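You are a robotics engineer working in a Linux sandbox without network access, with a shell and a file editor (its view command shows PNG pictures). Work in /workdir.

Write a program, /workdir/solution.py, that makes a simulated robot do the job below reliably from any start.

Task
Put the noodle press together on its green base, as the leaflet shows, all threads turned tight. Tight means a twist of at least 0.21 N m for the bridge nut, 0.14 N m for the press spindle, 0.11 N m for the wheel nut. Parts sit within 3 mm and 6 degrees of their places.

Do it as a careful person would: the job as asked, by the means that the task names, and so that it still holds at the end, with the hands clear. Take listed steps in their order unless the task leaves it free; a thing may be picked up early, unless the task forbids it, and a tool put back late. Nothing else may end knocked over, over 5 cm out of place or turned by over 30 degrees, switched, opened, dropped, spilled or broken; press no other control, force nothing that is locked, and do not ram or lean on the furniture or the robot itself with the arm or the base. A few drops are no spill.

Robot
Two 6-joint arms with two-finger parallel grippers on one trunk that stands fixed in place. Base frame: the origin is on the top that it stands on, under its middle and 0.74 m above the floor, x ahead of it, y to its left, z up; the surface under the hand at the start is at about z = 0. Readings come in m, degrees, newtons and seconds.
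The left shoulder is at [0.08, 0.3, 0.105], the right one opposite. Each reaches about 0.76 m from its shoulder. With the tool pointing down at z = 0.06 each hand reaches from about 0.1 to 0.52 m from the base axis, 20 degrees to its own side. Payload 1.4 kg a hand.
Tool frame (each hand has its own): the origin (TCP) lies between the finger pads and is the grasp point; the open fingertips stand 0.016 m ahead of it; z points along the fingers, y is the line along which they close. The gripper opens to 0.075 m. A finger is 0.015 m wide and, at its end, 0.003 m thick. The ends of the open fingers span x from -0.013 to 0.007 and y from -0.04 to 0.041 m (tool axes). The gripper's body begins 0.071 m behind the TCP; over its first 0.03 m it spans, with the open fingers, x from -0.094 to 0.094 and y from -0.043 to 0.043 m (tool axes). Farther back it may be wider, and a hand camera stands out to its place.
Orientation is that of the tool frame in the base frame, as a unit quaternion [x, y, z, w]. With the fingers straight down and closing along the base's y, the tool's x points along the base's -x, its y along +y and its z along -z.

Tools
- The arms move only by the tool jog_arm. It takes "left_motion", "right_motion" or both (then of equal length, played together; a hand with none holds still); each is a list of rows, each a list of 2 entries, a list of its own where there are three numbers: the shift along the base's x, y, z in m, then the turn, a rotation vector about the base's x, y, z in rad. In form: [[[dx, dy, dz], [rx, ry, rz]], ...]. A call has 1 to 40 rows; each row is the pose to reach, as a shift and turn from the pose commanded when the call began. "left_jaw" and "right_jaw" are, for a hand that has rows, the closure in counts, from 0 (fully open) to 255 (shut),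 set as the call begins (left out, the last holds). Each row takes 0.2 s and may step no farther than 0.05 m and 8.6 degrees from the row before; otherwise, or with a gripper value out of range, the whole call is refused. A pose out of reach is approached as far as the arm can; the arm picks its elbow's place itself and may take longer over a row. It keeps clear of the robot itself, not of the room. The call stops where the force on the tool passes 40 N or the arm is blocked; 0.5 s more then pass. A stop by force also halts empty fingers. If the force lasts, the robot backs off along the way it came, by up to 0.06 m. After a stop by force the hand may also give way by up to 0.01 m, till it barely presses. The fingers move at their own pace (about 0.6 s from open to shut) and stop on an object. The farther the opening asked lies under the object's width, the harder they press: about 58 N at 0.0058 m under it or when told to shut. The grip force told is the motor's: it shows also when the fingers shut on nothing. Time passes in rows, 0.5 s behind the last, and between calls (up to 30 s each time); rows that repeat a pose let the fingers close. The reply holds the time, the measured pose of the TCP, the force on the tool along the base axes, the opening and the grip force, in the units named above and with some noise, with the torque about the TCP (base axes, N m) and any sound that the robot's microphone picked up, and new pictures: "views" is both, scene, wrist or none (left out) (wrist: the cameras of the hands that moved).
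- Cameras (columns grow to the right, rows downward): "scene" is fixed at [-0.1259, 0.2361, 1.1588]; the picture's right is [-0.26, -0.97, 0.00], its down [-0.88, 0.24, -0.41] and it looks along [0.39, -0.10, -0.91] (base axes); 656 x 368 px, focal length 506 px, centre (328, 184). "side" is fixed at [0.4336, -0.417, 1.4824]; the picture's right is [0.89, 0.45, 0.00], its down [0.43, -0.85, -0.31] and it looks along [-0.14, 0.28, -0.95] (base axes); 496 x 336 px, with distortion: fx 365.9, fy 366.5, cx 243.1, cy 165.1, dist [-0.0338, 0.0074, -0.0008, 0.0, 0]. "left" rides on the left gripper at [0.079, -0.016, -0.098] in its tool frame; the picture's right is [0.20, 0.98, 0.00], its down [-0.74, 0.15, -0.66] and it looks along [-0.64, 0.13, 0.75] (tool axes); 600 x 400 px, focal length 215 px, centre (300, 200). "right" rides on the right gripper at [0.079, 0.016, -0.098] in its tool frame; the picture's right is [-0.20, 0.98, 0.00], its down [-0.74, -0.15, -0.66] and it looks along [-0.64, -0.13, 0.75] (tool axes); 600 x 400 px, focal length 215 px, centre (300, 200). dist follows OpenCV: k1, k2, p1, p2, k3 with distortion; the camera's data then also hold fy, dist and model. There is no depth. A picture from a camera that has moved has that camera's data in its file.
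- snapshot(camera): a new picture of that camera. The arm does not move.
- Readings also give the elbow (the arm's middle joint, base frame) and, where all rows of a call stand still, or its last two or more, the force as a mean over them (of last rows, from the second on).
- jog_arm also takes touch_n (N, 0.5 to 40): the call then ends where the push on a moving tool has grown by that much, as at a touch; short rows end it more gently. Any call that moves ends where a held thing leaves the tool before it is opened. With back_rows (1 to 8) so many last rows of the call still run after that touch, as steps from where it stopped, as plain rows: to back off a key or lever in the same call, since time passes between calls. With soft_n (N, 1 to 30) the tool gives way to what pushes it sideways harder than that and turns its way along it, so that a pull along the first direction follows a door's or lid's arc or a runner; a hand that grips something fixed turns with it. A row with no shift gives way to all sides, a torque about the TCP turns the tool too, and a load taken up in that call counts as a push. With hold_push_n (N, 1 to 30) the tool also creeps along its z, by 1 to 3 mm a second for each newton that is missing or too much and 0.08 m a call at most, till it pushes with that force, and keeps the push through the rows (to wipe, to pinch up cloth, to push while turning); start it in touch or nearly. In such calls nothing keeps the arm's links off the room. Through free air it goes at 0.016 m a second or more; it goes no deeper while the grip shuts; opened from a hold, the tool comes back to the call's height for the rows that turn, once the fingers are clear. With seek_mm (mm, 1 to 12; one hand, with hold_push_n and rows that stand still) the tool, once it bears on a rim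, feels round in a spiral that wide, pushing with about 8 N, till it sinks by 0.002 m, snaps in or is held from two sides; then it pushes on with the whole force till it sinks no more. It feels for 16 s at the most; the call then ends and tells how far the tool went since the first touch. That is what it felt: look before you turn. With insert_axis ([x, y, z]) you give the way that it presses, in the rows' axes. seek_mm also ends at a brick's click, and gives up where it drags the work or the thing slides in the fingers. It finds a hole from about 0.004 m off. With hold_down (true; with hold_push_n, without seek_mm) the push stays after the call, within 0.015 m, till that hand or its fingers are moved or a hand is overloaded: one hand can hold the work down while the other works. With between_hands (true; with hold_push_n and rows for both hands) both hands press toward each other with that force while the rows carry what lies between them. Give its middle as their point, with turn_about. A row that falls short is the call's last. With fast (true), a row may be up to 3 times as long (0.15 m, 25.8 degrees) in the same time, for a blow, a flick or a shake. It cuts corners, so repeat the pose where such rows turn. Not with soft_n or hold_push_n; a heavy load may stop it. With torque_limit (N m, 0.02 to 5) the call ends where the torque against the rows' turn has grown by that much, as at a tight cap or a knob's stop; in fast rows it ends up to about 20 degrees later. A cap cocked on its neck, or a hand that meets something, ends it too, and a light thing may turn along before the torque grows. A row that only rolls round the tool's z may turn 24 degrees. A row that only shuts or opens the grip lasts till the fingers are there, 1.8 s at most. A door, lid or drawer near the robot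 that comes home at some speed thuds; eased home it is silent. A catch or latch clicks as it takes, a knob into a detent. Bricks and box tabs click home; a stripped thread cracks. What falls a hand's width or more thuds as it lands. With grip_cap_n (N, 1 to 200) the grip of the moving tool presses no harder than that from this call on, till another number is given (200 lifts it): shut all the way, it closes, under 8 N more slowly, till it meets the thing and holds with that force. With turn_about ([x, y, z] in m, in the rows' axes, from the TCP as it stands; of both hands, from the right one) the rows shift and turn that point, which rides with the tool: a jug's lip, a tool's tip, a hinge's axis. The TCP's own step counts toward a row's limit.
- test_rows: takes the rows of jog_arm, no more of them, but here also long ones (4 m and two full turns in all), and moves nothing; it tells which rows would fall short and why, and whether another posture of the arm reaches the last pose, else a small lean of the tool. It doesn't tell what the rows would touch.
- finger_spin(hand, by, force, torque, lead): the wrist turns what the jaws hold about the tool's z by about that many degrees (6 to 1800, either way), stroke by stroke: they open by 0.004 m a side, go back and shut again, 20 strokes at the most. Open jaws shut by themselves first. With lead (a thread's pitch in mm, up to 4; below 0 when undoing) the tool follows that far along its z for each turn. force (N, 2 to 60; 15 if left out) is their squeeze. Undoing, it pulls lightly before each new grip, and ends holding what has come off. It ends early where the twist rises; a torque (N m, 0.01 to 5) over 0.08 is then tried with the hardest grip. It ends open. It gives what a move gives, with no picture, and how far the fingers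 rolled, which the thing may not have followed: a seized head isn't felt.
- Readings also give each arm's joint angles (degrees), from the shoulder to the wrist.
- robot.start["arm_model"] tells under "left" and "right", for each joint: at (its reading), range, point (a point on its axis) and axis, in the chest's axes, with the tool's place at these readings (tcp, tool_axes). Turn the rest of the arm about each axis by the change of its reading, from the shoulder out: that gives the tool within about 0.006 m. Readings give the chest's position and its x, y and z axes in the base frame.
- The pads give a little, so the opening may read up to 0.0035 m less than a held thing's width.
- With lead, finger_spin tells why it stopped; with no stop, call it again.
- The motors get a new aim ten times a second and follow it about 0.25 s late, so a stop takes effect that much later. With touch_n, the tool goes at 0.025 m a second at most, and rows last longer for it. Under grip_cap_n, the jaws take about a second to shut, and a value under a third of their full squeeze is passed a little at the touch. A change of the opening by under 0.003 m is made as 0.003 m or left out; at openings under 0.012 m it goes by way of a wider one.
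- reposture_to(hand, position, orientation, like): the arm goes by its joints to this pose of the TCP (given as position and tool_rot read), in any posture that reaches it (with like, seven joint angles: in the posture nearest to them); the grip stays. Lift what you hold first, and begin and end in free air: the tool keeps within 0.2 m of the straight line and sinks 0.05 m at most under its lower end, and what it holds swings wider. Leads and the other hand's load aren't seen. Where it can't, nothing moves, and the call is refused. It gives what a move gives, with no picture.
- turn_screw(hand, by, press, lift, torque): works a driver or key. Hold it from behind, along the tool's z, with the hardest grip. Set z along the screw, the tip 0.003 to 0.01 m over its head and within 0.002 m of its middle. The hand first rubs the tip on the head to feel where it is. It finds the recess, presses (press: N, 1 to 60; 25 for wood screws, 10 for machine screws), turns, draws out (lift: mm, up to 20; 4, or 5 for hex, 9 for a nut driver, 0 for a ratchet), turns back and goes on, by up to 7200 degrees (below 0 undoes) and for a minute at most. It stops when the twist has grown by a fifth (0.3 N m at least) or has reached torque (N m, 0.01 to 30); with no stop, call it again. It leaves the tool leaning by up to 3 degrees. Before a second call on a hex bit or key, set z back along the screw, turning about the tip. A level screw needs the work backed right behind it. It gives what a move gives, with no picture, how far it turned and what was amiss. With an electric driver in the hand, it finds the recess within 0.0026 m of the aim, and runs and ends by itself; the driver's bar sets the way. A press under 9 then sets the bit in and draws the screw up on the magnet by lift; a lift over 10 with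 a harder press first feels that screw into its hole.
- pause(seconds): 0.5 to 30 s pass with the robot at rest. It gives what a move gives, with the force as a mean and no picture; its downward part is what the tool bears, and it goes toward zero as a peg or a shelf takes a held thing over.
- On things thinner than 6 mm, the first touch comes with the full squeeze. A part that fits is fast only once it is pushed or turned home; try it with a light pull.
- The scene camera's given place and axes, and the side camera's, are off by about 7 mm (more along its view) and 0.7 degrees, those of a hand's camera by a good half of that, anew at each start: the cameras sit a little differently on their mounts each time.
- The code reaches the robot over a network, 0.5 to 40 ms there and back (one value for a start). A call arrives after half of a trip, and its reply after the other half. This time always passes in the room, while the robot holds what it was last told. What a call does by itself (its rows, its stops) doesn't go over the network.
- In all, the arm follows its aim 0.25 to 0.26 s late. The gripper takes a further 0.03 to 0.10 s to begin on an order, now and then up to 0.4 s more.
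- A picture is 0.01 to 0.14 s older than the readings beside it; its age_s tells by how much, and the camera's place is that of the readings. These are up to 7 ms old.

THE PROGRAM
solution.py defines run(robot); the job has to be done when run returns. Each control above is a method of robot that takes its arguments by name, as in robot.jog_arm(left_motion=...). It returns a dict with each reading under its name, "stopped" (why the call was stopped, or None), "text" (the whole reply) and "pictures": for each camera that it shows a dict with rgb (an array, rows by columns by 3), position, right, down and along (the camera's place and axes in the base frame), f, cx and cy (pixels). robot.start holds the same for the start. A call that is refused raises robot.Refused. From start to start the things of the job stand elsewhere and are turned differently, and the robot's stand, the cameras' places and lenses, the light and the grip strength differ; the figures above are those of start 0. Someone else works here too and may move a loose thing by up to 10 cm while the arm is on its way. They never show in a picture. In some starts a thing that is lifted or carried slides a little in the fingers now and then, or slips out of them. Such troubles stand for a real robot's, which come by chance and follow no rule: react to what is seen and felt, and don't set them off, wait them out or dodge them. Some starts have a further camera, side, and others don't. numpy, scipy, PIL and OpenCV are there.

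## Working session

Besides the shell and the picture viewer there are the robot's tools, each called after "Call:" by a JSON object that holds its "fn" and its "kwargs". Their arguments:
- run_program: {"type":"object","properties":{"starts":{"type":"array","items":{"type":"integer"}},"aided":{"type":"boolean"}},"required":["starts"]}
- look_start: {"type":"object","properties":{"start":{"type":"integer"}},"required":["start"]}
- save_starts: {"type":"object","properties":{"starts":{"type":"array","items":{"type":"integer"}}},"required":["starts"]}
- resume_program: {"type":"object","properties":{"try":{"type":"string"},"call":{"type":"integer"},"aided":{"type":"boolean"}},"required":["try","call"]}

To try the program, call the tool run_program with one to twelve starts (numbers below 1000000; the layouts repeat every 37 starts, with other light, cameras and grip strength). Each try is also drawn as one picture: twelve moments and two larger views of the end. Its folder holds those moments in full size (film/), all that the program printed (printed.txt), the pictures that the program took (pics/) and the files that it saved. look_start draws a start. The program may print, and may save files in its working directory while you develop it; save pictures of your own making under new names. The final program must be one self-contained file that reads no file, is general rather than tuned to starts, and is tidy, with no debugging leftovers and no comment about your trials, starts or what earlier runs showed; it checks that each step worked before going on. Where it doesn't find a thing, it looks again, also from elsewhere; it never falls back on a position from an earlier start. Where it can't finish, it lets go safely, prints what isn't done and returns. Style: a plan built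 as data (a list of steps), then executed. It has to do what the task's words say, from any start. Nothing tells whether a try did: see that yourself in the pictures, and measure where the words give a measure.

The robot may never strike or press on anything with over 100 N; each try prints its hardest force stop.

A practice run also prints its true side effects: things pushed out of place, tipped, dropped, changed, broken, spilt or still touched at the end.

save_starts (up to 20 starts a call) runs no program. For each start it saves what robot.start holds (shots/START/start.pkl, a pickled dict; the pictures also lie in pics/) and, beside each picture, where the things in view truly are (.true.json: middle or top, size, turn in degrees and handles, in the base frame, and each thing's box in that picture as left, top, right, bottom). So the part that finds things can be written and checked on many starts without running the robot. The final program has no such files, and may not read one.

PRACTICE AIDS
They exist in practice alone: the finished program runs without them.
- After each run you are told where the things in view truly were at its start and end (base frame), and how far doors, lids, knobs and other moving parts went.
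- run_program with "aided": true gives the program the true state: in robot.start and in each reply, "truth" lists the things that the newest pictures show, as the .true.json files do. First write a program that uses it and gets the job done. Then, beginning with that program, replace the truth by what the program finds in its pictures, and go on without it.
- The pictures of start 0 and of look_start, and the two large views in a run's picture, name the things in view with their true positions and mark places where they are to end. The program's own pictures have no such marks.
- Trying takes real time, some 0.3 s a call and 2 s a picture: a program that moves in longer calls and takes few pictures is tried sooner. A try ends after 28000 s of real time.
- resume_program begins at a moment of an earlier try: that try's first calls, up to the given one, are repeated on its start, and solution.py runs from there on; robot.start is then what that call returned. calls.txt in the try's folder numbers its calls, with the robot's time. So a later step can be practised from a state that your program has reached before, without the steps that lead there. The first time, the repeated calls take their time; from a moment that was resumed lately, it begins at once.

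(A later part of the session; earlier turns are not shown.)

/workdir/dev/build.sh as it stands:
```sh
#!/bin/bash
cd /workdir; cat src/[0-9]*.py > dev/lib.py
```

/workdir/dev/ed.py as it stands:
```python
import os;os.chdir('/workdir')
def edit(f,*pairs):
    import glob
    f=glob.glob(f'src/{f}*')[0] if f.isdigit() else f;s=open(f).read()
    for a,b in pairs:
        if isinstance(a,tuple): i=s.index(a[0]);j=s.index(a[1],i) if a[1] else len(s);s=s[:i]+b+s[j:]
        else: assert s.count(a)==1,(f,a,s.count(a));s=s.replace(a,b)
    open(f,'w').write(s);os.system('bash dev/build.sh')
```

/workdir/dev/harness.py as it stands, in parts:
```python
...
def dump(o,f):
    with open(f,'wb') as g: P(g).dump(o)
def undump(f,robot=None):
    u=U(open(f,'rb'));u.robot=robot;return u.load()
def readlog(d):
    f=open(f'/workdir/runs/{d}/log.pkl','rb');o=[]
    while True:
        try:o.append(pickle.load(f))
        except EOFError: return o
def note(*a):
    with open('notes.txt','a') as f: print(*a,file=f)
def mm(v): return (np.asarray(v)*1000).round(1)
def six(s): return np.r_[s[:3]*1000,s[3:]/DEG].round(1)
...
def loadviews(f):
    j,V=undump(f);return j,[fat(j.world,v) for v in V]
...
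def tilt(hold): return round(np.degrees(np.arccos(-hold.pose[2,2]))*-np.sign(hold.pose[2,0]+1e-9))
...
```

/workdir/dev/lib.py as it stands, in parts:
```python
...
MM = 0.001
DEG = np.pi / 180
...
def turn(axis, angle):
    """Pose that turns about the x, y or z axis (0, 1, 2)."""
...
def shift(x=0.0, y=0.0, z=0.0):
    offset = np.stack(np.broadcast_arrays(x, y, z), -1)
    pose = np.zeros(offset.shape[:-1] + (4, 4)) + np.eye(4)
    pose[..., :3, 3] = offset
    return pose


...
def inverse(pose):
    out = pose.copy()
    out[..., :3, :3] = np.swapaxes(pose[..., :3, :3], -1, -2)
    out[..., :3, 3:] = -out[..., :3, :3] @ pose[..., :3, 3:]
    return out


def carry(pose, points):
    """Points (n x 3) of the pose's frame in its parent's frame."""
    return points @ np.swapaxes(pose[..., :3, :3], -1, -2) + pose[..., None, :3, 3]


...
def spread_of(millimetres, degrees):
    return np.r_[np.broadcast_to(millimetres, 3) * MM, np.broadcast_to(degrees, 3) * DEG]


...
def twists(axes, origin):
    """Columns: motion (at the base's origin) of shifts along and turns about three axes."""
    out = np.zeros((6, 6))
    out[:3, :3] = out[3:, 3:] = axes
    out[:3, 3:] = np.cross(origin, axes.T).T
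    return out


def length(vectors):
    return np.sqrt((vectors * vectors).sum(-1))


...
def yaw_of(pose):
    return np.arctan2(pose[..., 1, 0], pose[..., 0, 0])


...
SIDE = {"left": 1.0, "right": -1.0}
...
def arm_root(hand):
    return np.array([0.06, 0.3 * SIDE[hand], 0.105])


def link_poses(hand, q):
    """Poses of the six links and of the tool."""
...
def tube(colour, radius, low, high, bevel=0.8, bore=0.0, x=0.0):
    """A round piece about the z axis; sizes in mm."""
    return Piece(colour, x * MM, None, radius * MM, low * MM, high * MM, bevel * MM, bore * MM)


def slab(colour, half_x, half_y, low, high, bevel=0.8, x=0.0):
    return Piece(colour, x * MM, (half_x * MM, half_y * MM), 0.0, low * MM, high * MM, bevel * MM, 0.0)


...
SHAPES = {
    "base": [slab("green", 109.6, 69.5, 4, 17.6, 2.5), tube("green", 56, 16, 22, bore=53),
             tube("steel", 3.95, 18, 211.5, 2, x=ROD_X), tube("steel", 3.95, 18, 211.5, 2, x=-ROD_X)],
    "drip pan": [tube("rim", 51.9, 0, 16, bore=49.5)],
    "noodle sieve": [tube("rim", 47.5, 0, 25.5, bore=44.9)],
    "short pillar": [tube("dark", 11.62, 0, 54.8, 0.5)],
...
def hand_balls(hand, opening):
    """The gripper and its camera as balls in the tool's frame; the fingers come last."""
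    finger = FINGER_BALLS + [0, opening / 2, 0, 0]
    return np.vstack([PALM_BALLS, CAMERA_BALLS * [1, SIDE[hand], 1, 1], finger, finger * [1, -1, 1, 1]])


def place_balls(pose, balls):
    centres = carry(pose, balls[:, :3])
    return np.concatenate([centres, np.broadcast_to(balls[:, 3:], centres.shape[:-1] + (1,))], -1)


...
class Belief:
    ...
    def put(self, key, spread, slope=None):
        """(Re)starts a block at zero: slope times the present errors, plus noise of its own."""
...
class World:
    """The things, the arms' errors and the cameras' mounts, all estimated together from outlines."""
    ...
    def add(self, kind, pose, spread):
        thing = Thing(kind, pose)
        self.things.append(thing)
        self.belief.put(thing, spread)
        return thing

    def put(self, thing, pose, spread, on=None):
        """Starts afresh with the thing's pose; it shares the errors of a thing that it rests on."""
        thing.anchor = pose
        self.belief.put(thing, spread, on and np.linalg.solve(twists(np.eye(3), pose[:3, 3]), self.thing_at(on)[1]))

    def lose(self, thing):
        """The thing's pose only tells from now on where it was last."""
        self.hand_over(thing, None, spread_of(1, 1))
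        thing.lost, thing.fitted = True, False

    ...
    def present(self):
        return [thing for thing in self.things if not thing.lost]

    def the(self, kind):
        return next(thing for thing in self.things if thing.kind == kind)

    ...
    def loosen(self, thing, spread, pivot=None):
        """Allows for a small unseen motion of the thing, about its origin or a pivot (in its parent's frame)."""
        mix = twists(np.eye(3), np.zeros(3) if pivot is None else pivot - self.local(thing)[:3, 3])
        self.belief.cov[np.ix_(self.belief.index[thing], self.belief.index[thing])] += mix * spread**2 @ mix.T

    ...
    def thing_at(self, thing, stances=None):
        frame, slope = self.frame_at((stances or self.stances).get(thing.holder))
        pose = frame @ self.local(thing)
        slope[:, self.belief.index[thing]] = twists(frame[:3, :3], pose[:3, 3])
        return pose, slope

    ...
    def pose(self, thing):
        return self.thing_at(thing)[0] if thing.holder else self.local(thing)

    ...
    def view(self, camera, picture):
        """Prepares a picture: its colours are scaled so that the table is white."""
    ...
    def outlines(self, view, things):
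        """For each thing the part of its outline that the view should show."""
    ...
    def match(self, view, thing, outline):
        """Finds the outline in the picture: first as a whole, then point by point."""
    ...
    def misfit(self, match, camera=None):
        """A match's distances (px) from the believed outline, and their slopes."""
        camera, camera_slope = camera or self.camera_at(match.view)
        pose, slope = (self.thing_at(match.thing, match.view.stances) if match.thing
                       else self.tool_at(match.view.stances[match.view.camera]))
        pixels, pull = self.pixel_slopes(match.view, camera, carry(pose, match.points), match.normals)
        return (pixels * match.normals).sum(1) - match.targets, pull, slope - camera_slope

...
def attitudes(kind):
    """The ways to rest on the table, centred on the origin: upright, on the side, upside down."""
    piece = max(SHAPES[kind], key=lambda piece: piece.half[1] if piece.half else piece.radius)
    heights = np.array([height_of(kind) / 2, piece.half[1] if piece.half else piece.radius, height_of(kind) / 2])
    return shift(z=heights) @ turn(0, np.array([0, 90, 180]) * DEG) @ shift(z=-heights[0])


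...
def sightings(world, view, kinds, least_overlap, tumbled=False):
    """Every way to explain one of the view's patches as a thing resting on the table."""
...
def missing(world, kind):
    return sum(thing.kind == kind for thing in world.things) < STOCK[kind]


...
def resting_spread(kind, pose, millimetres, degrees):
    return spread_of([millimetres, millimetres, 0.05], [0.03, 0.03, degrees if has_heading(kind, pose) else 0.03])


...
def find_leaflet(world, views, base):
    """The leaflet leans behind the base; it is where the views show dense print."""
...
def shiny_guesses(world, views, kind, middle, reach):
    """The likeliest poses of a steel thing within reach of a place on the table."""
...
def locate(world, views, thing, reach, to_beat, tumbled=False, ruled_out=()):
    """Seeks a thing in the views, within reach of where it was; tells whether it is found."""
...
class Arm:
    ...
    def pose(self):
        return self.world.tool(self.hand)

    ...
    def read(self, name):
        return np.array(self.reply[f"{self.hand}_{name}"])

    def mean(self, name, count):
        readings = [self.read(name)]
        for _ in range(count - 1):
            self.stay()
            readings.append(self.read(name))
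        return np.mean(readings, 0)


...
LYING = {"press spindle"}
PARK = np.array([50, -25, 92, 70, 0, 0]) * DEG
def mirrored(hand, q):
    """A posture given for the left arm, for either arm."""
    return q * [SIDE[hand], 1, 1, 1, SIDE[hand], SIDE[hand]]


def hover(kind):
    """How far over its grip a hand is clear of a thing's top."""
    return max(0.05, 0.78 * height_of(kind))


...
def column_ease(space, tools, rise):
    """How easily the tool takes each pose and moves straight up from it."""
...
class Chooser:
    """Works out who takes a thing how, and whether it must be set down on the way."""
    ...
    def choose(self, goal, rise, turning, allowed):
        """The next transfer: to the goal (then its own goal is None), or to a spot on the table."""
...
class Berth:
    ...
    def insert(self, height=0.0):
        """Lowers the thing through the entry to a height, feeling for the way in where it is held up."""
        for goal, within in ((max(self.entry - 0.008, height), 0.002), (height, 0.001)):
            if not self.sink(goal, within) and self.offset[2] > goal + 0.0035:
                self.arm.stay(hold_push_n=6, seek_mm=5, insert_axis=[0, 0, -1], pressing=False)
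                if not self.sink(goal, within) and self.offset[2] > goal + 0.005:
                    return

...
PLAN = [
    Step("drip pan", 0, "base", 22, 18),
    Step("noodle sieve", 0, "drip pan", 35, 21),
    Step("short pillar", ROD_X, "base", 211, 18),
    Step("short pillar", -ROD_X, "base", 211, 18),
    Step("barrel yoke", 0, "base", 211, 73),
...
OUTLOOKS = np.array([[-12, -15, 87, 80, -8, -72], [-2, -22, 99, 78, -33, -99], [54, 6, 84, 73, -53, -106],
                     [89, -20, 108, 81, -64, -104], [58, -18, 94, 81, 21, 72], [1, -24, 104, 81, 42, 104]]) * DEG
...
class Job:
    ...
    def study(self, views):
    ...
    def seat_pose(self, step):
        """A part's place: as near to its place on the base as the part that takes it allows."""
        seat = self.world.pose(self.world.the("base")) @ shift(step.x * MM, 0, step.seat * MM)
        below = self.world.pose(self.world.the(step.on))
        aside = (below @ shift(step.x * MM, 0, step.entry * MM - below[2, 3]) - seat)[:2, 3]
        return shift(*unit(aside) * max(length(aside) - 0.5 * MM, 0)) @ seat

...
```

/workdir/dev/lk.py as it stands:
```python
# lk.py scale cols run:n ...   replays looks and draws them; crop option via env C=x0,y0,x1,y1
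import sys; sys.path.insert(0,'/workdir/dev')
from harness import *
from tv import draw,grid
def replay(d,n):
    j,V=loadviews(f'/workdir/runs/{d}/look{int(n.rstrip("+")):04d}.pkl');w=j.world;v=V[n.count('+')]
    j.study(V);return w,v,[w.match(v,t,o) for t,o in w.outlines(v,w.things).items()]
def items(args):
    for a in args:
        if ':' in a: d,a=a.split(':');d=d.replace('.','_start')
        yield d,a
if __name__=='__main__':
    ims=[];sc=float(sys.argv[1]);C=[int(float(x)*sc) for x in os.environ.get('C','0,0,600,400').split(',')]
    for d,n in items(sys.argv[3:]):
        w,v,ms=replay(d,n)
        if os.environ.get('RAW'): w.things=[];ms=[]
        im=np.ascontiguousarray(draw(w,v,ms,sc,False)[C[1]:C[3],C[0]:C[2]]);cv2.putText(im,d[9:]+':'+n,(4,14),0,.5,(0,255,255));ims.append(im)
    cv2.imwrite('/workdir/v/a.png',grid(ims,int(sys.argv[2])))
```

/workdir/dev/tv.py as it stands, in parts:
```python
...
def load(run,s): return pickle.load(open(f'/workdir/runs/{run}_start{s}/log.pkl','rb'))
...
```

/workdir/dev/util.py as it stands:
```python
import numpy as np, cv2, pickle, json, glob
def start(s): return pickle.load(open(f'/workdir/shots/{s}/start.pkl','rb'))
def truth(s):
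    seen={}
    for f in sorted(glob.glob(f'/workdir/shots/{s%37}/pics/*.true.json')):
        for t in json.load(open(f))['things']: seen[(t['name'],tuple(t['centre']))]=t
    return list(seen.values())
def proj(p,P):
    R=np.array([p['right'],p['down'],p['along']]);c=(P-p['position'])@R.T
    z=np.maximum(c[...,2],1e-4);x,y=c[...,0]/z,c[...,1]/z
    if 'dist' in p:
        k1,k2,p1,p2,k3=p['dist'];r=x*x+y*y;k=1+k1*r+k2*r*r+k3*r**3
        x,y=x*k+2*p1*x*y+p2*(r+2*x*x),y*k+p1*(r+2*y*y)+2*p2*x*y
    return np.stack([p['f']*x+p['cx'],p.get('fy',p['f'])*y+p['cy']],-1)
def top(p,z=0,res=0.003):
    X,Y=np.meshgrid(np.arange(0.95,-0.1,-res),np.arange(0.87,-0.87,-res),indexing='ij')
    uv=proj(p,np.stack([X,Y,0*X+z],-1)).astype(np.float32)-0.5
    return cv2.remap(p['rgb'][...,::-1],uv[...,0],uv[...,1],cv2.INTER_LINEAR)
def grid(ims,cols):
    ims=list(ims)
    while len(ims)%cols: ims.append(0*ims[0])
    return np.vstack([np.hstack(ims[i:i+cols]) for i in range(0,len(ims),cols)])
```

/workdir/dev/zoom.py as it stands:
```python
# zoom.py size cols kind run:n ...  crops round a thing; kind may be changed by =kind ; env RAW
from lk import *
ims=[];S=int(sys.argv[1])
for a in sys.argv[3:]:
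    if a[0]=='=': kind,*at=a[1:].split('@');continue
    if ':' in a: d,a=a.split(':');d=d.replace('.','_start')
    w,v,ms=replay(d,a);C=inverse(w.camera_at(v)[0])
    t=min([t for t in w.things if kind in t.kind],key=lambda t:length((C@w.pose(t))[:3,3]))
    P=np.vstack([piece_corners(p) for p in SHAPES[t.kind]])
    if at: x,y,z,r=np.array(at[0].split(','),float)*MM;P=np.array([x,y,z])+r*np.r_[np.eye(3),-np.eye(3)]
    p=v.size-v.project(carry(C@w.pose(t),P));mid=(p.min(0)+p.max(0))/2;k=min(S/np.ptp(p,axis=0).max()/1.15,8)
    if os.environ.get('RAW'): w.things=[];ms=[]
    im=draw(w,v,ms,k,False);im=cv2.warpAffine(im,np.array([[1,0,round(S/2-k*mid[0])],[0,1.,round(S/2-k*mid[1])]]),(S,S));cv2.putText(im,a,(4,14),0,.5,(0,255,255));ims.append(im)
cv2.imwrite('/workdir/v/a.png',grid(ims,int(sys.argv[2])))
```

View /workdir/v/a.png

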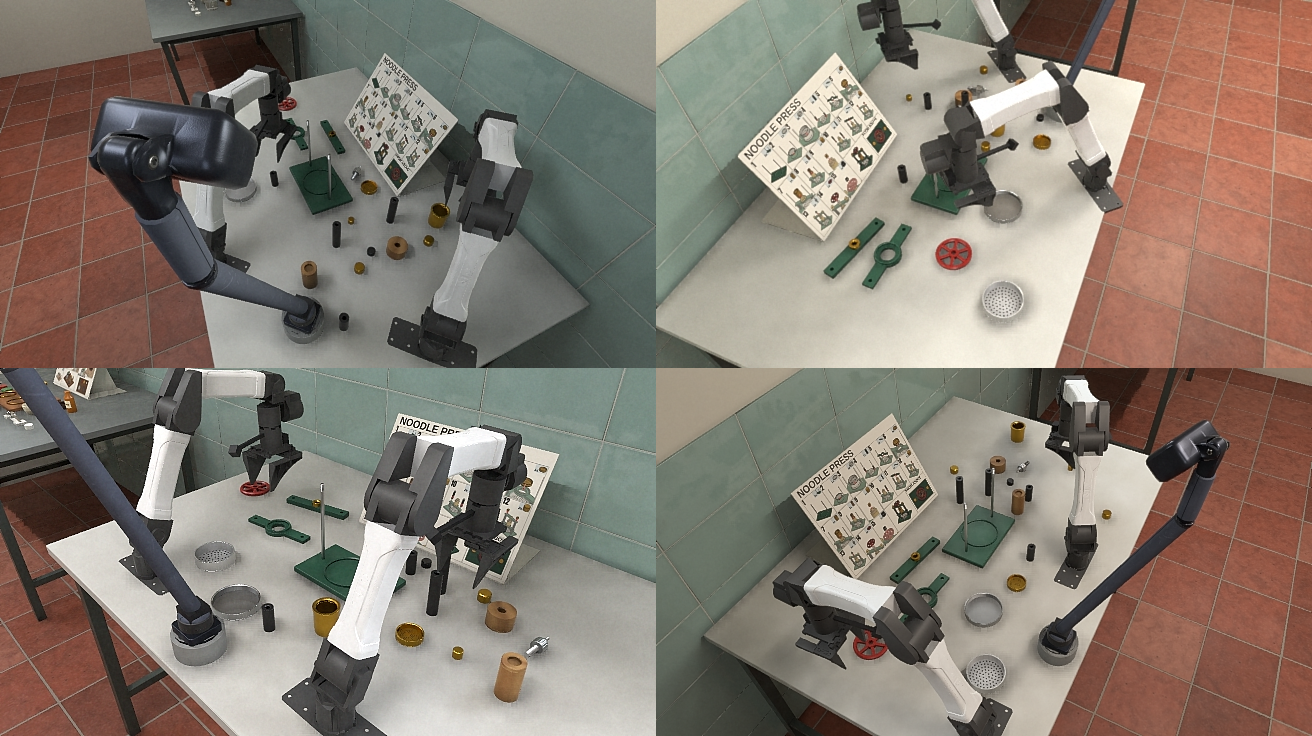

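```bash
cd /workdir; export OMP_NUM_THREADS=1; cat > dev/layouts.py <<'E'
import sys; sys.path.insert(0,'/workdir/dev')
from harness import *
from util import start,truth
def base_pose(s):
    st=start(s);w=World();w.note(st);V=[w.view(c,p) for c,p in st['pictures'].items()]
    F=[x for v in V if v.camera not in SIDE for x in sightings(w,v,['base'],0.3)]
    T=[t['centre'] for t in truth(s) if t['name'] in('barrel yoke','press bridge')]
    F=[x for x in F if min([9]+[length(x.pose[:2,3]-t[:2]) for t in T])>0.08]
    if not F: return None
    b=max(F,key=lambda x:x.overlap);return b.pose[:2,3].round(2).tolist(),round(yaw_of(b.pose)/DEG)%180,round(b.overlap,2)
if __name__=='__main__':
    for s in range(37): print(s,base_pose(s),len(truth(s)),end=' | ')
E
python dev/layouts.py; python - <<'E'
import sys; sys.path.insert(0,'dev')
from util import *
def top(p,z=0,res=0.004):
    X,Y=np.meshgrid(np.arange(1.2,-0.4,-res),np.arange(1.3,-0.9,-res),indexing='ij')
    uv=proj(p,np.stack([X,Y,0*X+z],-1)).astype(np.float32)-0.5
    im=cv2.remap(p['rgb'][...,::-1],uv[...,0],uv[...,1],cv2.INTER_LINEAR)
    im[::50,::3]=(0,255,255);im[::3,25::50]=(0,255,255);cv2.circle(im,(325,300),4,(0,0,255),-1);return im
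cv2.imwrite('v/a.png',grid([top(start(s)['pictures']['scene']) for s in (27,31,32,2)],2))
E
```

```text
0 ([0.37, 0.05], 90, 0.97) 16 | 1 ([0.36, -0.14], 90, 0.98) 16 | 2 ([0.36, 0.25], 91, 0.93) 16 | 3 ([0.35, 0.27], 90, 0.95) 16 | 4 ([0.36, 0.04], 90, 0.93) 16 | 5 ([0.37, -0.06], 91, 0.95) 16 | 6 ([0.36, -0.04], 90, 0.95) 16 | 7 ([0.34, 0.25], 89, 0.31) 16 | 8 ([0.35, 0.11], 90, 0.66) 16 | 9 ([0.36, 0.01], 90, 0.98) 16 | 10 ([0.35, -0.04], 90, 0.95) 16 | 11 ([0.36, -0.01], 91, 0.96) 16 | 12 ([0.35, 0.25], 91, 0.75) 16 | 13 ([0.37, -0.06], 90, 0.97) 16 | 14 ([0.37, 0.0], 91, 0.97) 16 | 15 ([0.36, -0.05], 90, 0.96) 16 | 16 ([0.35, -0.09], 90, 0.97) 16 | 17 ([0.36, 0.16], 90, 0.98) 16 | 18 ([0.36, -0.04], 89, 0.97) 16 | 19 ([0.36, -0.12], 90, 0.65) 16 | 20 ([0.36, 0.05], 90, 0.98) 16 | 21 ([0.34, 0.13], 91, 0.69) 16 | 22 ([0.38, 0.02], 90, 0.6) 16 | 23 ([0.37, 0.13], 90, 0.85) 16 | 24 ([0.36, -0.01], 90, 0.96) 16 | 25 ([0.35, -0.05], 90, 0.96) 16 | 26 ([0.36, 0.24], 90, 0.97) 16 | 27 ([0.45, 0.14], 45, 0.97) 16 | 28 ([0.35, 0.05], 90, 0.97) 16 | 29 ([0.35, -0.04], 90, 0.94) 16 | 30 ([0.38, -0.17], 90, 0.96) 16 | 31 ([0.42, 0.12], 45, 0.84) 16 | 32 ([0.36, -0.25], 90, 0.96) 16 | 33 ([0.35, -0.24], 90, 0.97) 16 | 34 ([0.37, -0.05], 91, 0.93) 16 | 35 ([0.37, -0.24], 90, 0.98) 16 | 36 ([0.37, -0.25], 90, 0.96) 16 | 
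```

View /workdir/v/a.png

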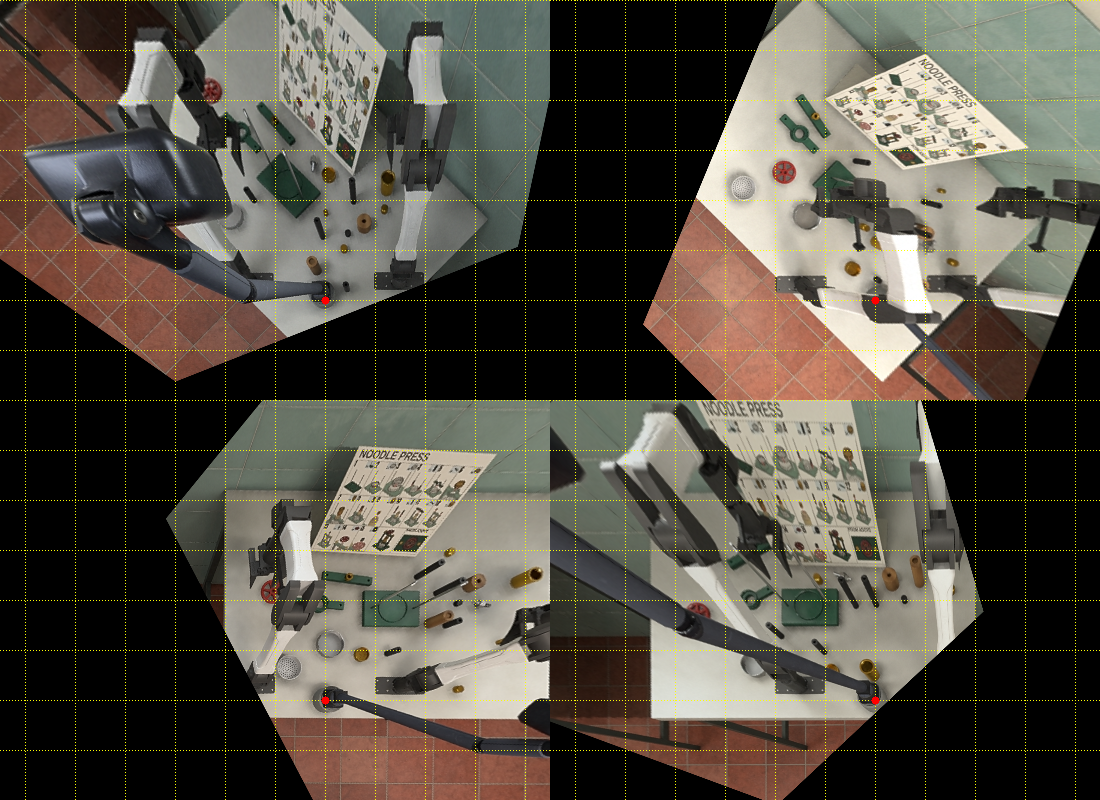

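```bash
cd /workdir; export OMP_NUM_THREADS=1; python - <<'E'
import sys; sys.path.insert(0,'dev')
from layouts import *
B={s:base_pose(s) for s in range(37)};pickle.dump(B,open('cache/bases.pk','wb'))
for d in ('018_start0','018_start2','018_start4','018_start5'):
    import glob
    j=undump(sorted(glob.glob(f'runs/{d}/state*'))[0]);w=j.world;b=w.pose(w.the('base'));print(d,(w.pose(w.the('leaflet'))-b)[:3,3].round(3),round(yaw_of(w.pose(w.the('leaflet')))/DEG),[(k,w.pose(w.the(k))[:2,3].round(2)) for k in('wheel nut','wooden block')])
for q in [*OUTLOOKS,PARK]:
    L=link_poses('left',q);b=place_balls(L[-1],hand_balls('left',0.075));print((length(b[:,:2]-arm_root('left')[:2])+b[:,3]).max().round(3),end=' ')
E
cat >> dev/layouts.py <<'E'
E
cat > dev/plans.py <<'E'
import sys; sys.path.insert(0,'/workdir/dev')
from harness import *
from util import start,truth
B=pickle.load(open('/workdir/cache/bases.pk','rb'))
class R: 
    def __init__(s,n): s.start=start(n)
def make(s):
    j=Job(R(s));w=j.world;(x,y),yaw,_=B[s];x=0.36 if yaw>60 else x
    for h in SIDE: w.stances[h].q=mirrored(h,PARK)
    sp=spread_of(1,1);w.add('base',shift(x,y)@turn(2,yaw*DEG),sp);behind=shift(x,y)@turn(2,(yaw-90)*DEG)
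    w.add('leaflet',behind@shift(0.21,0,0.004)@turn(1,-60*DEG),sp)
    if 'wall' in SHAPES: w.add('wall',behind,sp)
    for t in truth(s):
        k=t['name'];a=attitudes(k)[int(k in LYING)]
        w.add(k,shift(*t['centre'][:2])@turn(2,t.get('yaw',t.get('turn',0))*DEG)@a,sp)
    return j
def plan(s):
    j=make(s);w=j.world;out=[]
    for st in PLAN[:-1]:
        th=min([t for t in w.things if t.kind==st.kind and not t.fitted],key=lambda t:length((w.pose(t)-j.seat_pose(st))[:2,3]));txt=''
        try:
            for k in range(4):
                c=Chooser(w,th);x=c.choose(j.seat_pose(st),(st.entry-st.seat)*MM+0.025,st.turn>0,lambda *a:True)
                T=w.pose(th)@x.spin@x.hold.pose;e=column_ease(c.spaces[x.hand,x.hold.opening],T[None],hover(th.kind))[0]
                txt+=x.hand[0]+str(tilt(x.hold))+('(e%.1f)'%e if e<0.5 else '')+('(r%.2f)'%length(T[:2,3]-arm_root(x.hand)[:2]) if length(T[:2,3]-arm_root(x.hand)[:2])<0.17 else '')
                if x.goal is None: break
                w.put(th,x.goal,spread_of(1,1))
            else: txt+=' LOOP'
        except Trouble as t: txt+=' FAIL %s %s'%(t,w.pose(th)[:2,3].round(2))
        if '(' in txt or ' ' in txt or k>1: out.append(st.kind+':'+txt)
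        w.put(th,j.seat_pose(st),spread_of(1,1));th.fitted=True
    print(s,*out,sep=' | ',flush=True)
if __name__=='__main__':
    from multiprocessing import Pool
    with Pool(2) as p: p.map(plan,[int(a) for a in sys.argv[1:]] or range(37),1)
E
python -c "
import sys; sys.path.insert(0,'dev')
from util import *
print(truth(0)[0])"; time timeout 570 python dev/plans.py
```

```text
018_start0 [0.198 0.01  0.004] -12 [('wheel nut', array([ 0.48, -0.36])), ('wooden block', array([ 0.46, -0.27]))]
018_start2 [ 0.174 -0.08   0.004] -2 [('wheel nut', array([ 0.39, -0.12])), ('wooden block', array([ 0.46, -0.07]))]
018_start4 [0.246 0.08  0.004] -2 [('wheel nut', array([ 0.57, -0.26])), ('wooden block', array([ 0.46, -0.27]))]
018_start5 [ 0.238 -0.02   0.004] -6 [('wheel nut', array([ 0.21, -0.13])), ('wooden block', array([ 0.46, -0.37]))]
0.315 0.307 0.423 0.305 0.297 0.293 0.26 {'name': 'drip pan', 'centre': [0.304, 0.275, 0.009], 'size': [0.104, 0.104, 0.017], 'yaw': 25.0, 'tilt': 0, 'foot_top_z': [0.0, 0.017], 'box': [279, 110, 303, 133]}
0 | press spindle: FAIL neither hand can take it [ 0.62 -0.29]
1 | noodle die:r15(r0.16)
2 | noodle die:l15(r0.14) | press spindle: FAIL neither hand can take it [0.44 0.13]
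3 | noodle die:l15(r0.16)
4 | press spindle:r65(r0.16)
5
6 | press spindle:r65(e0.0)
7 | noodle die:l30(r0.16) | dough barrel:l15(r0.15)
8 | bridge nut:r46(e0.0)
9 | bridge nut: FAIL neither hand can take it [ 0.58 -0.18]
10 | press spindle: FAIL neither hand can take it [ 0.53 -0.12]
11 | wooden plunger:r35(r0.15) | press spindle: FAIL neither hand can take it [ 0.58 -0.24]
13
12 | dough barrel:l15(r0.14)
14 | barrel yoke:l30(r0.15) | wooden plunger:r35(r0.15)
15
17 | noodle sieve:l15(r0.15)
18
19 | press spindle: FAIL neither hand can take it [ 0.56 -0.58]
20
21 | press spindle:r75(r0.15)
22 | drip pan:l0(r0.17) | wooden plunger:r35(r0.16)
23 | bridge nut: FAIL neither hand can take it [ 0.61 -0.08]
24 | dough barrel:r30(r0.16) | press spindle:r65(r0.16)
25 | barrel yoke:l40(r0.14) | wooden plunger:r35(r0.15) | press spindle:r90r65(r0.17)
26
27 | press bridge:l50(e0.1) | press spindle: FAIL neither hand can take it [0.48 0.04] | hand wheel: FAIL neither hand can take it [0.81 0.44]
28 | press spindle: FAIL neither hand can take it [0.47 0.05]
29
30 | wooden plunger:r35(r0.15)
31 | press bridge: FAIL neither hand can take it [0.73 0.26] | bridge nut:r-20(r0.09)l46
33 | press spindle: FAIL neither hand can take it [ 0.57 -0.46]
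32 | bridge nut: FAIL neither hand can take it [ 0.58 -0.48]
35 | noodle die:r15(r0.14) | wooden plunger:r35(r0.15)
34 | press spindle:r90r65(r0.17)
36 | noodle die:r15(r0.15)multiprocessing.pool.RemoteTraceback: 
"""
Traceback (most recent call last):
  File "/workdir/dev/plans.py", line 20, in plan
    th=min([t for t in w.things if t.kind==st.kind and not t.fitted],key=lambda t:length((w.pose(t)-j.seat_pose(st))[:2,3]));txt=''
ValueError: min() iterable argument is empty
"""

The above exception was the direct cause of the following exception:

Traceback (most recent call last):
  File "/workdir/dev/plans.py", line 35, in <module>
    with Pool(2) as p: p.map(plan,[int(a) for a in sys.argv[1:]] or range(37),1)
                       ~~~~~^^^^^^^^^^^^^^^^^^^^^^^^^^^^^^^^^^^^^^^^^^^^^^^^^^^^
ValueError: min() iterable argument is empty

real	1m41.782s
user	3m6.232s
sys	0m9.455s
```

```bash
cd /workdir; export OMP_NUM_THREADS=1; cat > dev/layouts2.py <<'E'
from plans import *
import glob
def full(s):
    j=Job(R(s));w=j.world;(x,y),yaw,_=B[s];x=0.36 if yaw>60 else x;st=j.robot.start
    V=[w.view(c,p) for c,p in st['pictures'].items() if c not in SIDE]
    P=shift(x,y)@turn(2,yaw*DEG);base=w.add('base',P,resting_spread('base',P,10,1))
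    for t in truth(s):
        k=t['name'];P=shift(*t['centre'][:2])@turn(2,t['yaw']*DEG)
        if k in LYING: c=np.array(t['centre'][:2]);ty=t['yaw']
        else: w.add(k,P,resting_spread(k,P,1,1))
    w.fit(V);find_leaflet(w,V,base)
    for k in ('wooden block','wheel nut'):
        t=w.add(k,np.eye(4),spread_of(1,1));w.lose(t);locate(w,V,t,ANYWHERE,0.3)
    try:
        g=shiny_guesses(w,V,'press spindle',c,0.012)[0];w.add('press spindle',g,spread_of(1,1));a=round(np.arctan2(g[1,2],g[0,2])/DEG)
    except Exception as e: a=ty=None
    print(s,(w.pose(w.the('leaflet'))-w.pose(base))[:2,3].round(2),a,ty,[t.kind for t in w.things if t.lost],[k for k in STOCK if missing(w,k)],end='|',flush=True)
    return [(t.kind,w.pose(t)) for t in w.present[3:]]
if __name__=='__main__':
    from multiprocessing import Pool
    with Pool(2) as p: pickle.dump(p.map(full,range(37),1),open('/workdir/cache/layouts.pk','wb'))
E
python dev/layouts2.py; python - <<'E'
import sys; sys.path.insert(0,'dev')
from ed import edit
edit('dev/plans.py',(('def make','def plan'),'''def make(s):
    j=Job(R(s));w=j.world
    for h in SIDE: w.stances[h].q=mirrored(h,PARK)
    for k,P in pickle.load(open('/workdir/cache/layouts.pk','rb'))[s]: w.add(k,P,spread_of(1,1))
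    if 'wall' in SHAPES: w.add('wall',backward(w.pose(w.the('base'))),spread_of(1,1))
    return j
'''),("PLAN[:-1]:\n","PLAN:\n        if not [t for t in w.things if t.kind==st.kind and not t.fitted]: continue\n"),("<0.17","<0.14"),("    print(s,*out","    if out: print(s,*out"))
E
time timeout 500 python dev/plans.py
```

```text
0 [0.21 0.02] 180 -3.0 ['wheel nut'] []|1 [ 0.22 -0.08] -150 111.0 [] []|2 [ 0.17 -0.09] 0 72.0 [] []|3 [0.24 0.08] -15 76.0 [] []|4 [0.25 0.08] 180 173.0 [] []|5 [ 0.24 -0.02] 0 -163.0 ['wooden block'] []|6 [ 0.21 -0.08] 0 -170.0 ['wooden block'] []|7 [ 0.24 -0.08] 15 -112.0 [] []|8 [0.23 0.06] 90 4.0 [] []|9 [0.23 0.11] -90 151.0 [] []|10 [ 0.23 -0.04] 90 -159.0 [] []|11 [0.21 0.09] 0 133.0 [] []|13 [ 0.2  -0.03] -90 -37.0 ['wooden block'] []|12 [0.21 0.  ] 90 -86.0 [] []|15 [0.23 0.01] 45 -137.0 [] []|14 [ 0.24 -0.05] -75 -131.0 [] []|16 [ 0.23 -0.07] -90 -76.0 ['wooden block', 'wheel nut'] ['thrust pad']|17 [0.25 0.13] 90 -11.0 [] []|19 [ 0.22 -0.06] 90 -21.0 [] []|18 [ 0.24 -0.05] -105 139.0 ['wooden block'] []|20 [0.24 0.04] 0 -173.0 [] []|21 [0.23 0.11] 90 86.0 [] []|23 [0.22 0.04] 30 -163.0 [] []|22 [ 0.17 -0.07] 60 -26.0 [] []|24 [ 0.25 -0.05] 0 69.0 [] []|25 [ 0.17 -0.04] 165 98.0 [] []|26 [ 0.21 -0.02] -90 -88.0 [] []|27 [ 0.19 -0.11] 90 83.0 [] []|28 [ 0.21 -0.02] 135 41.0 [] []|29 [ 0.21 -0.06] 0 174.0 [] []|30 [ 0.21 -0.03] -90 -173.0 [] []|31 [ 0.23 -0.09] 150 -36.0 [] []|32 [0.21 0.11] -60 -100.0 [] []|33 [0.21 0.04] -15 16.0 [] []|34 [ 0.22 -0.09] -75 166.0 [] []|35 [ 0.22 -0.1 ] 180 170.0 [] []|36 [0.25 0.01] 0 -34.0 [] []|11 | press spindle: FAIL neither hand can take it [ 0.56 -0.21]
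10 | press spindle: FAIL neither hand can take it [ 0.53 -0.11]
14 | press spindle: FAIL neither hand can take it [ 0.58 -0.31]
15 | short pillar:r58(e0.4) | press spindle: FAIL neither hand can take it [ 0.57 -0.36]
19 | press spindle: FAIL neither hand can take it [ 0.56 -0.64]
21 | press spindle:r75(r0.14)
27 | press bridge:l50(e0.1) | press spindle: FAIL neither hand can take it [0.53 0.01] | hand wheel: FAIL neither hand can take it [0.81 0.44]
28 | press spindle: FAIL neither hand can take it [ 0.52 -0.01]
30 | press spindle:r90(e0.0)
31 | press bridge: FAIL neither hand can take it [0.73 0.25] | bridge nut:r-20(r0.09)l42
33 | press spindle: FAIL neither hand can take it [ 0.54 -0.49] | wheel nut:r42(r0.12)
34 | wheel nut:r0(r0.10)r42
35 | press spindle:r55(e0.5)
36 | press spindle: FAIL neither hand can take it [ 0.5  -0.47]
real	1m48.365s
user	3m17.092s
sys	0m11.262s
```

```bash
cd /workdir; export OMP_NUM_THREADS=1; grep -h "first touch" runs/01[5-8]*/notes.txt | cut -c1-100; for s in 0 2 4 5; do grep -A14 -E "STEP (4|11) " runs/018_start$s/notes.txt | grep -E "inserted" ; done; python - <<'E'
import sys; sys.path.insert(0,'dev')
from lk import *
def ends(w,kind):
    b=w.pose(w.the('base'));t=w.the(kind);P,s=w.thing_at(t);rel=inverse(b)@P
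    sl=np.linalg.solve(twists(b[:3,:3],P[:3,3]),s-w.thing_at(w.the('base'))[1])
    return mm(carry(rel,np.array([[ROD_X*MM,0,0],[-ROD_X*MM,0,0]]))-[[ROD_X*MM,0,.2115],[-ROD_X*MM,0,.2115]]).ravel(),six(np.sqrt(np.diag(sl@w.belief.cov@sl.T)))
L=readlog('018_start5')
w,_,_=replay('018_start5','385');print(ends(w,'press bridge'))
for n,_,k,r in L[385:393]: w.note(r);print(n,ends(w,'press bridge')[0],r['left_torque'])
w,_,_=replay('018_start5','395');print(ends(w,'press bridge'))
E
cd dev; python zoom.py 320 4 =base@82,0,208,22 018.5:383 383+ 385 385+ =base@-82,0,208,22 383 383+ 385 385+
```

```text
85 !! the left tool went since the first touch: [-0.0005, -0.0013, -0.0002]
209 !! the left tool went since the first touch: [-0.0019, 0.0045, -0.0982]
393 !! the left tool went since the first touch: [-0.0026, 0.0018, -0.0041]
184 inserted [ 0.  -0.8  0.7] 0 [0.3, -0.7, 0.6] 0.02 66.0 57.6
416 inserted [0.2 0.  0.5] 0 [0.3, -0.7, 0.1] 0.0 26.1 58.4
186 inserted [ 0.2 -0.4  0.9] 0 [0.3, 0.0, 1.5] 0.04 66.0 58.1
391 inserted [-0.3  0.   0.9] 0 [0.0, -1.1, 1.7] 0.08 26.4 57.7
186 inserted [-0.1  0.1  0.7] 0 [0.4, 0.5, 0.3] 0.01 66.1 50.3
396 inserted [-0.2 -0.5  0.9] 0 [0.9, -0.7, -0.3] 0.01 26.2 50.8
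186 inserted [ 0.1 -0.1  0.5] 0 [1.3, -0.9, 0.2] -0.01 67.1 50.9
394 inserted [-2.6 -0.5 14.9] 2 [-3.6, 4.1, 11.0] 0.29 25.3 51.8
(array([0.7, 0.7, 4.2, 0.7, 1. , 1.7]), array([0.1, 0.2, 0.2, 0.2, 0.1, 0.1]))
386 [-1.1  0.9  2.6 -1.1  1.3  3. ] [0.03, 0.01, 0.0]
387 [-0.4  0.3  2.5 -0.4  0.5  3.1] [0.0, 0.04, -0.01]
388 [-0.3  0.5 -4.1 -0.3  0.5 -2.2] [-0.04, 0.01, -0.01]
389 [ 0.2  0.5 -6.3  0.2  0.1 -3.2] [-0.03, 0.05, 0.12]
390 [ 1.1  0.1 -8.   1.1 -0.9 -4. ] [-0.03, 0.06, 0.13]
391 [ 0.3  1.1 -9.   0.3  0.2 -4.8] [-0.03, 0.04, 0.11]
392 [ -0.6   2.  -13.   -0.3   0.7  -4.2] [0.13, 0.14, 0.14]
393 [ -0.7   4.8 -21.8   0.3   1.3  -4. ] [-0.01, 0.09, 0.08]
(array([ -0.6,  -0.8, -22.9,   1. ,   4.3,  -0.4]), array([0.1, 0.2, 0.1, 0.2, 0.1, 0.1]))
```

View /workdir/v/a.png

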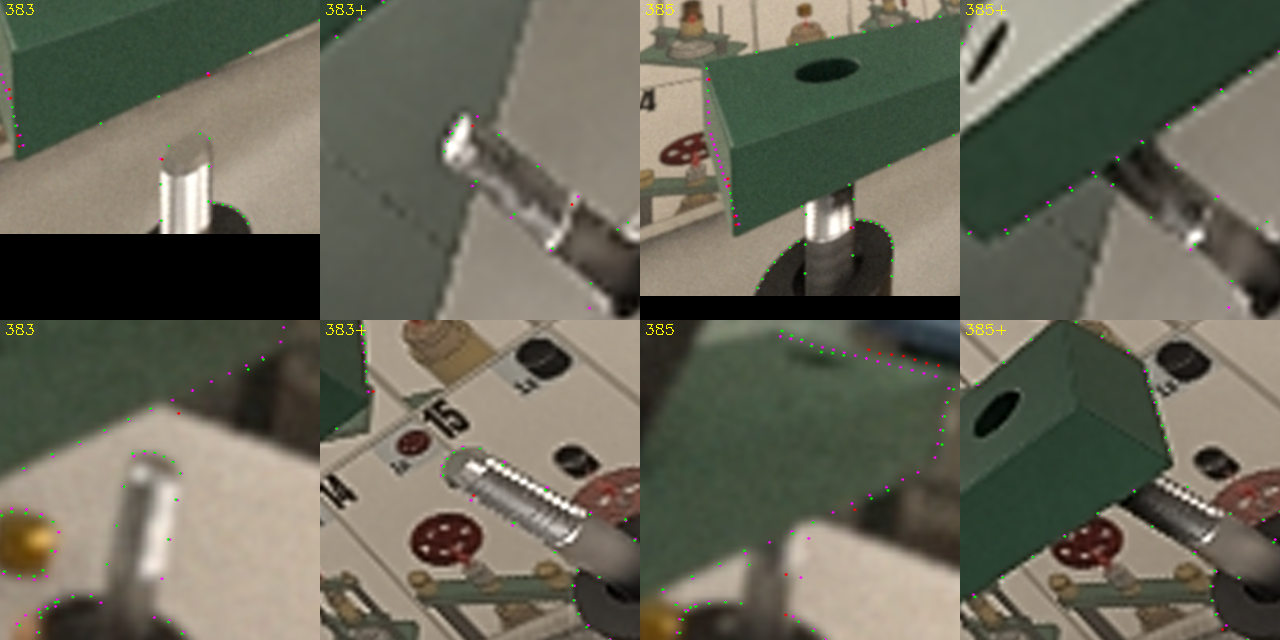

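```bash
cd /workdir; export OMP_NUM_THREADS=1; grep -n "def piece_contour" -A38 src/20_shapes.py; python - <<'E'
import sys; sys.path.insert(0,'dev')
from harness import *
for d,a,b in (('018_start0',484,700),('018_start0',870,957),('018_start4',435,545),('018_start2',810,892),('018_start4',830,912)):
    L=readlog(d);o=[]
    for n,name,k,r in L[a:b]:
        h='left' if 'left_motion' in k else 'right'
        if 'torque_limit' in k: o.append('%d'%(100*r[h+'_torque'][2]))
        elif 'grip_cap_n' in k:
            R=[x[3] for x in L[n-1:n+3]];o.append('[%d: %s z%.0f w%.1f]'%(n,' '.join('%d'%(100*x[h+'_torque'][2]) for x in R),1000*r[h+'_position'][2],1000*r[h+'_gripper_width']))
    print(d,*o[:34])
E
```

```text
96:def piece_contour(piece, eye, spacing):
97-    """Points on a piece's outline as seen from the eye, and the surface normals there."""
98-    bevel, centre = piece.bevel, np.array([piece.x, 0, 0])
99-    if piece.half:
100-        rim, outward = [], []
101-        for axis in (0, 1):
102-            along = piece.half[1 - axis] - 2 * bevel
103-            for sign in (1, -1):
104-                side = np.zeros((int(np.clip(2 * along / spacing, 3, 30)), 3))
105-                outward.append(side + sign * np.eye(3)[axis])
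106-                side[:, axis] = sign * (piece.half[axis] - bevel)
107-                side[:, 1 - axis] = np.linspace(-along, along, len(side) + 2)[1:-1]
108-                rim.append(side)
109-        rim, outward = np.vstack(rim), np.vstack(outward)
110-    else:
111-        angles = np.linspace(0, 2 * np.pi, int(np.clip(2 * np.pi * piece.radius / spacing, 12, 64)), endpoint=False)
112-        outward = np.c_[np.cos(angles), np.sin(angles), 0 * angles]
113-        rim = centre + outward * (piece.radius - bevel)
114-        if piece.colour == "rim":
115-            return outward * (piece.radius + piece.bore) / 2 + piece.high * UP, outward
116-    points, normals = [], []
117-    for height, face in ((piece.high - bevel, UP), (piece.low + bevel, -UP)):
118-        core = rim + height * UP
119-        sideways, upward = ((eye - core) * outward).sum(1), (eye - core) @ face
120-        on = sideways * upward < 0
121-        points.append(core[on])
122-        normals.append(unit(np.abs(upward[on, None]) * outward[on] + np.abs(sideways[on, None]) * face))
123-    count = int(np.clip((piece.high - piece.low) * length(unit(eye - centre)[:2]) / spacing, 1, 30))
124-    heights = np.linspace(piece.low + bevel, piece.high - bevel, 2 * count + 1)[1::2]
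125-    for core, normal in upright_edges(piece, (eye - centre) * [1, 1, 0]):
126-        points.append(centre + core + heights[:, None] * UP)
127-        normals.append(np.tile(normal, (count, 1)))
128-    normals = np.vstack(normals)
129-    return np.vstack(points) + bevel * normals, normals
130-
131-
132-def piece_entry(piece, eye, points):
133-    """Where rays from the eye (0) through the points (1) enter the piece; inf where they miss."""
134-    rays = points - eye
018_start0 8 4 3 2 1 6 5 1 5 7 2 4 4 -2 2 -3 -1 9 [526: 4 4 7 4 z209 w27.1] 2 -6 [536: 34 21 22 19 z209 w26.7] [541: 27 26 21 20 z208 w26.8] [546: 22 4 5 13 z208 w26.6] [551: 11 8 8 14 z208 w26.8] [556: 17 13 11 16 z208 w26.8] [561: 15 13 14 17 z208 w26.8] [566: 19 14 14 9 z208 w26.8] [571: 13 15 14 28 z208 w26.8] [576: 21 13 11 9 z208 w26.8] [581: 28 18 16 17 z208 w26.8] [586: 20 15 17 14 z208 w26.8] [591: 32 17 18 18 z208 w26.8] [596: 17 14 10 17 z207 w26.8]
018_start0 0 3 6 4 1 1 5 5 2 6 5 3 4 4 11 5 5 10 1 2 -11 [924: 23 17 20 16 z211 w26.8] [929: 18 14 15 18 z210 w27.0] [934: 20 16 21 16 z209 w27.0] [939: 41 25 20 23 z210 w27.0] [944: 42 28 20 24 z211 w27.0] [949: 21 25 22 27 z209 w27.0] [954: 41 34 22 25 z212 w27.0]
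018_start4 5 9 5 2 3 2 -2 4 9 [458: 3 8 7 6 z216 w27.0] 4 6 5 -3 6 2 1 1 -5 [484: 13 7 3 1 z216 w27.0] -2 [491: 17 11 14 10 z216 w27.4] [496: 25 15 13 11 z214 w27.0] [501: 44 14 17 11 z216 w27.0] [506: 35 18 12 12 z214 w27.0] [511: 28 17 16 21 z215 w27.0] [516: 43 23 18 24 z215 w27.0] [521: 28 28 17 21 z215 w27.0] [527: 38 28 21 16 z215 w27.0] [532: 49 35 37 30 z214 w27.0] [537: 23 21 20 19 z216 w27.0] [542: 48 19 24 22 z216 w27.0]
018_start2 4 6 7 0 8 4 -1 7 8 7 5 3 6 8 5 2 5 2 3 7 6 -9 [859: 19 17 16 16 z274 w23.0] [864: 19 17 17 11 z274 w22.8] [869: 17 15 11 12 z274 w22.8] [874: 17 12 7 10 z274 w22.8] [879: 17 15 11 9 z274 w22.8] [884: 23 19 22 19 z274 w22.6] [889: 31 23 23 21 z275 w22.4]
018_start4 5 0 1 6 7 7 4 3 6 6 3 2 2 5 8 6 9 4 6 4 6 5 8 3 7 -3 [889: 18 15 14 12 z256 w22.8] [894: 17 11 13 14 z256 w23.2] [899: 23 22 16 17 z256 w22.8] [904: 21 17 14 18 z255 w22.8] [909: 25 24 22 23 z256 w22.8]
```

```bash
cd /workdir; export OMP_NUM_THREADS=1; cp -r src src_018; python - <<'E'
import sys; sys.path.insert(0,'dev')
from ed import edit
edit('20',('''ROD_X = 82.3
''','''def holes(height):
    """The mouths of the two holes for the rods."""
    return [tube("hole", 5, height, height + 0.1, 0, x=x) for x in (ROD_X, -ROD_X)]


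ROD_X = 82.3
'''),('1.4, bore=28)],','1.4, bore=28), *holes(9.5)],'),('12.8, 23.5, 0.5)],','12.8, 23.5, 0.5), *holes(13.4)],'),
('''        if piece.colour == "rim":
            return outward * (piece.radius + piece.bore) / 2''','''        if piece.colour in ("rim", "hole"):
            return outward * (piece.radius + (piece.bore or piece.radius)) / 2'''),
('''    "foot plate"''','''    "wall": [slab("", 50, 900, 0, 900, x=520)],
    "foot plate"'''))
edit('30',('SHINY = {"steel", "rim"}','UNPAINTED = {"steel", "rim", "hole"}'),('not in SHINY','not in UNPAINTED'),('if colour == "gripper":','if colour in ("gripper", "hole"):'))
edit('40',('- SHINY','- UNPAINTED'))
E
cat > dev/dims5.py <<'E'
from lk import *
import re
for kind,step in (('press bridge',11),('barrel yoke',4)):
    A=[];b=[];S=[];names=None
    for d in ('018_start0','018_start2','018_start4','018_start5'):
        txt=open(f'/workdir/runs/{d}/notes.txt').read().split(f'STEP {step} ')[1].split('STEP')[0]
        for n in re.findall(r'(\d+) look',txt)[:6]:
            j,V=loadviews(f'/workdir/runs/{d}/look{int(n):04d}.pkl');w=j.world;t=w.the(kind);w.loosen(t,spread_of(0.5,0.3) if t.holder else spread_of([.5,.5,0],[0,0,.3]));S.append(j.study(V).get(t,0))
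            for v in V:
                o=w.outlines(v,[t]).get(t)
                if o is None: continue
                m=w.match(v,t,o);miss,pull,_=w.misfit(m);g=pull[:,:3]@w.pose(t)[:3,:3];P=o.points;pc=o.pieces;hole=o.colours=='hole';top=SHAPES[kind][0].high
                cols={'len':(pc==0)*g[:,0]*np.sign(P[:,0])*(abs(P[:,0])>.095),'wid':(pc==0)*g[:,1]*np.sign(P[:,1])*(abs(P[:,1])>.014),'top':((pc==0)|hole)*g[:,2]*(P[:,2]>top-.001),'bot':(pc==0)*g[:,2]*(P[:,2]<.001),
                      'hr':hole*(g*o.facing).sum(1),'hx':hole*g[:,0]*np.sign(P[:,0]),'swell':(~hole)*length(m.normals)*1000}
                W=np.sqrt(m.weights/(1+(miss/1.5)**2)**2);X=np.array(list(cols.values())).T*W[:,None];N=pull*W[:,None];y=-miss*W
                Q=np.linalg.qr(N)[0];A.append(X-Q@(Q.T@X));b.append(y-Q@(Q.T@y));names=list(cols)
    A=np.vstack(A);b=np.concatenate(b);C=np.linalg.inv(A.T@A+np.diag([1,1,1,1,1,1e4,1])*1e6);x=C@A.T@b
    print(kind,np.round(np.mean(S),2),dict(zip(names,(x*1000).round(2).tolist())),(np.sqrt(np.diag(C))*500).round(2))
E
cd dev; python dims5.py
```

```text
press bridge 0.82 {'len': -1.45, 'wid': -0.14, 'top': 0.26, 'bot': 0.03, 'hr': 0.0, 'hx': 0.0, 'swell': -0.12} [0.33 0.05 0.05 0.08 0.5  0.   0.07]
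barrel yoke 0.84 {'len': -0.28, 'wid': -0.15, 'top': 0.03, 'bot': -0.22, 'hr': 0.0, 'hx': 0.0, 'swell': -0.19} [0.12 0.04 0.04 0.05 0.5  0.   0.06]
```

```bash
cd /workdir/dev; export OMP_NUM_THREADS=1; python - <<'E'
from lk import *
w,v,ms=replay('018_start5','385');t=w.the('press bridge');o=w.outlines(v,[t])[t];print(np.unique(o.colours,return_counts=True));m=w.match(v,t,o);print(m.weights[o.colours=='hole'].round(1))
E
sed -n '/^def piece_entry/,/^def piece_dist/p' ../src/20_shapes.py
```

```text
(array(['brass', 'green'], dtype='<U5'), array([13, 86]))
[]
def piece_entry(piece, eye, points):
    """Where rays from the eye (0) through the points (1) enter the piece; inf where they miss."""
    rays = points - eye
    rays = np.where(np.abs(rays) < 1e-9, 1e-9, rays)
    bounds = [(2, piece.low, piece.high)]
    if piece.half:
        bounds += [(0, piece.x - piece.half[0], piece.x + piece.half[0]), (1, -piece.half[1], piece.half[1])]
        enter, leave = np.zeros(len(rays)), np.full(len(rays), np.inf)
    else:
        start = eye[:2] - [piece.x, 0]
        a, b = (rays[:, :2] ** 2).sum(1), rays[:, :2] @ start
        root = np.sqrt(np.maximum(b * b - a * (start @ start - piece.radius**2), 0))
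        enter, leave = np.maximum((-b - root) / a, 0), (-b + root) / a
    for axis, low, high in bounds:
        first, second = (low - eye[axis]) / rays[:, axis], (high - eye[axis]) / rays[:, axis]
        enter = np.maximum(enter, np.minimum(first, second))
        leave = np.minimum(leave, np.maximum(first, second))
    return np.where(enter < leave, enter, np.inf)


def piece_distance(piece, points):
```

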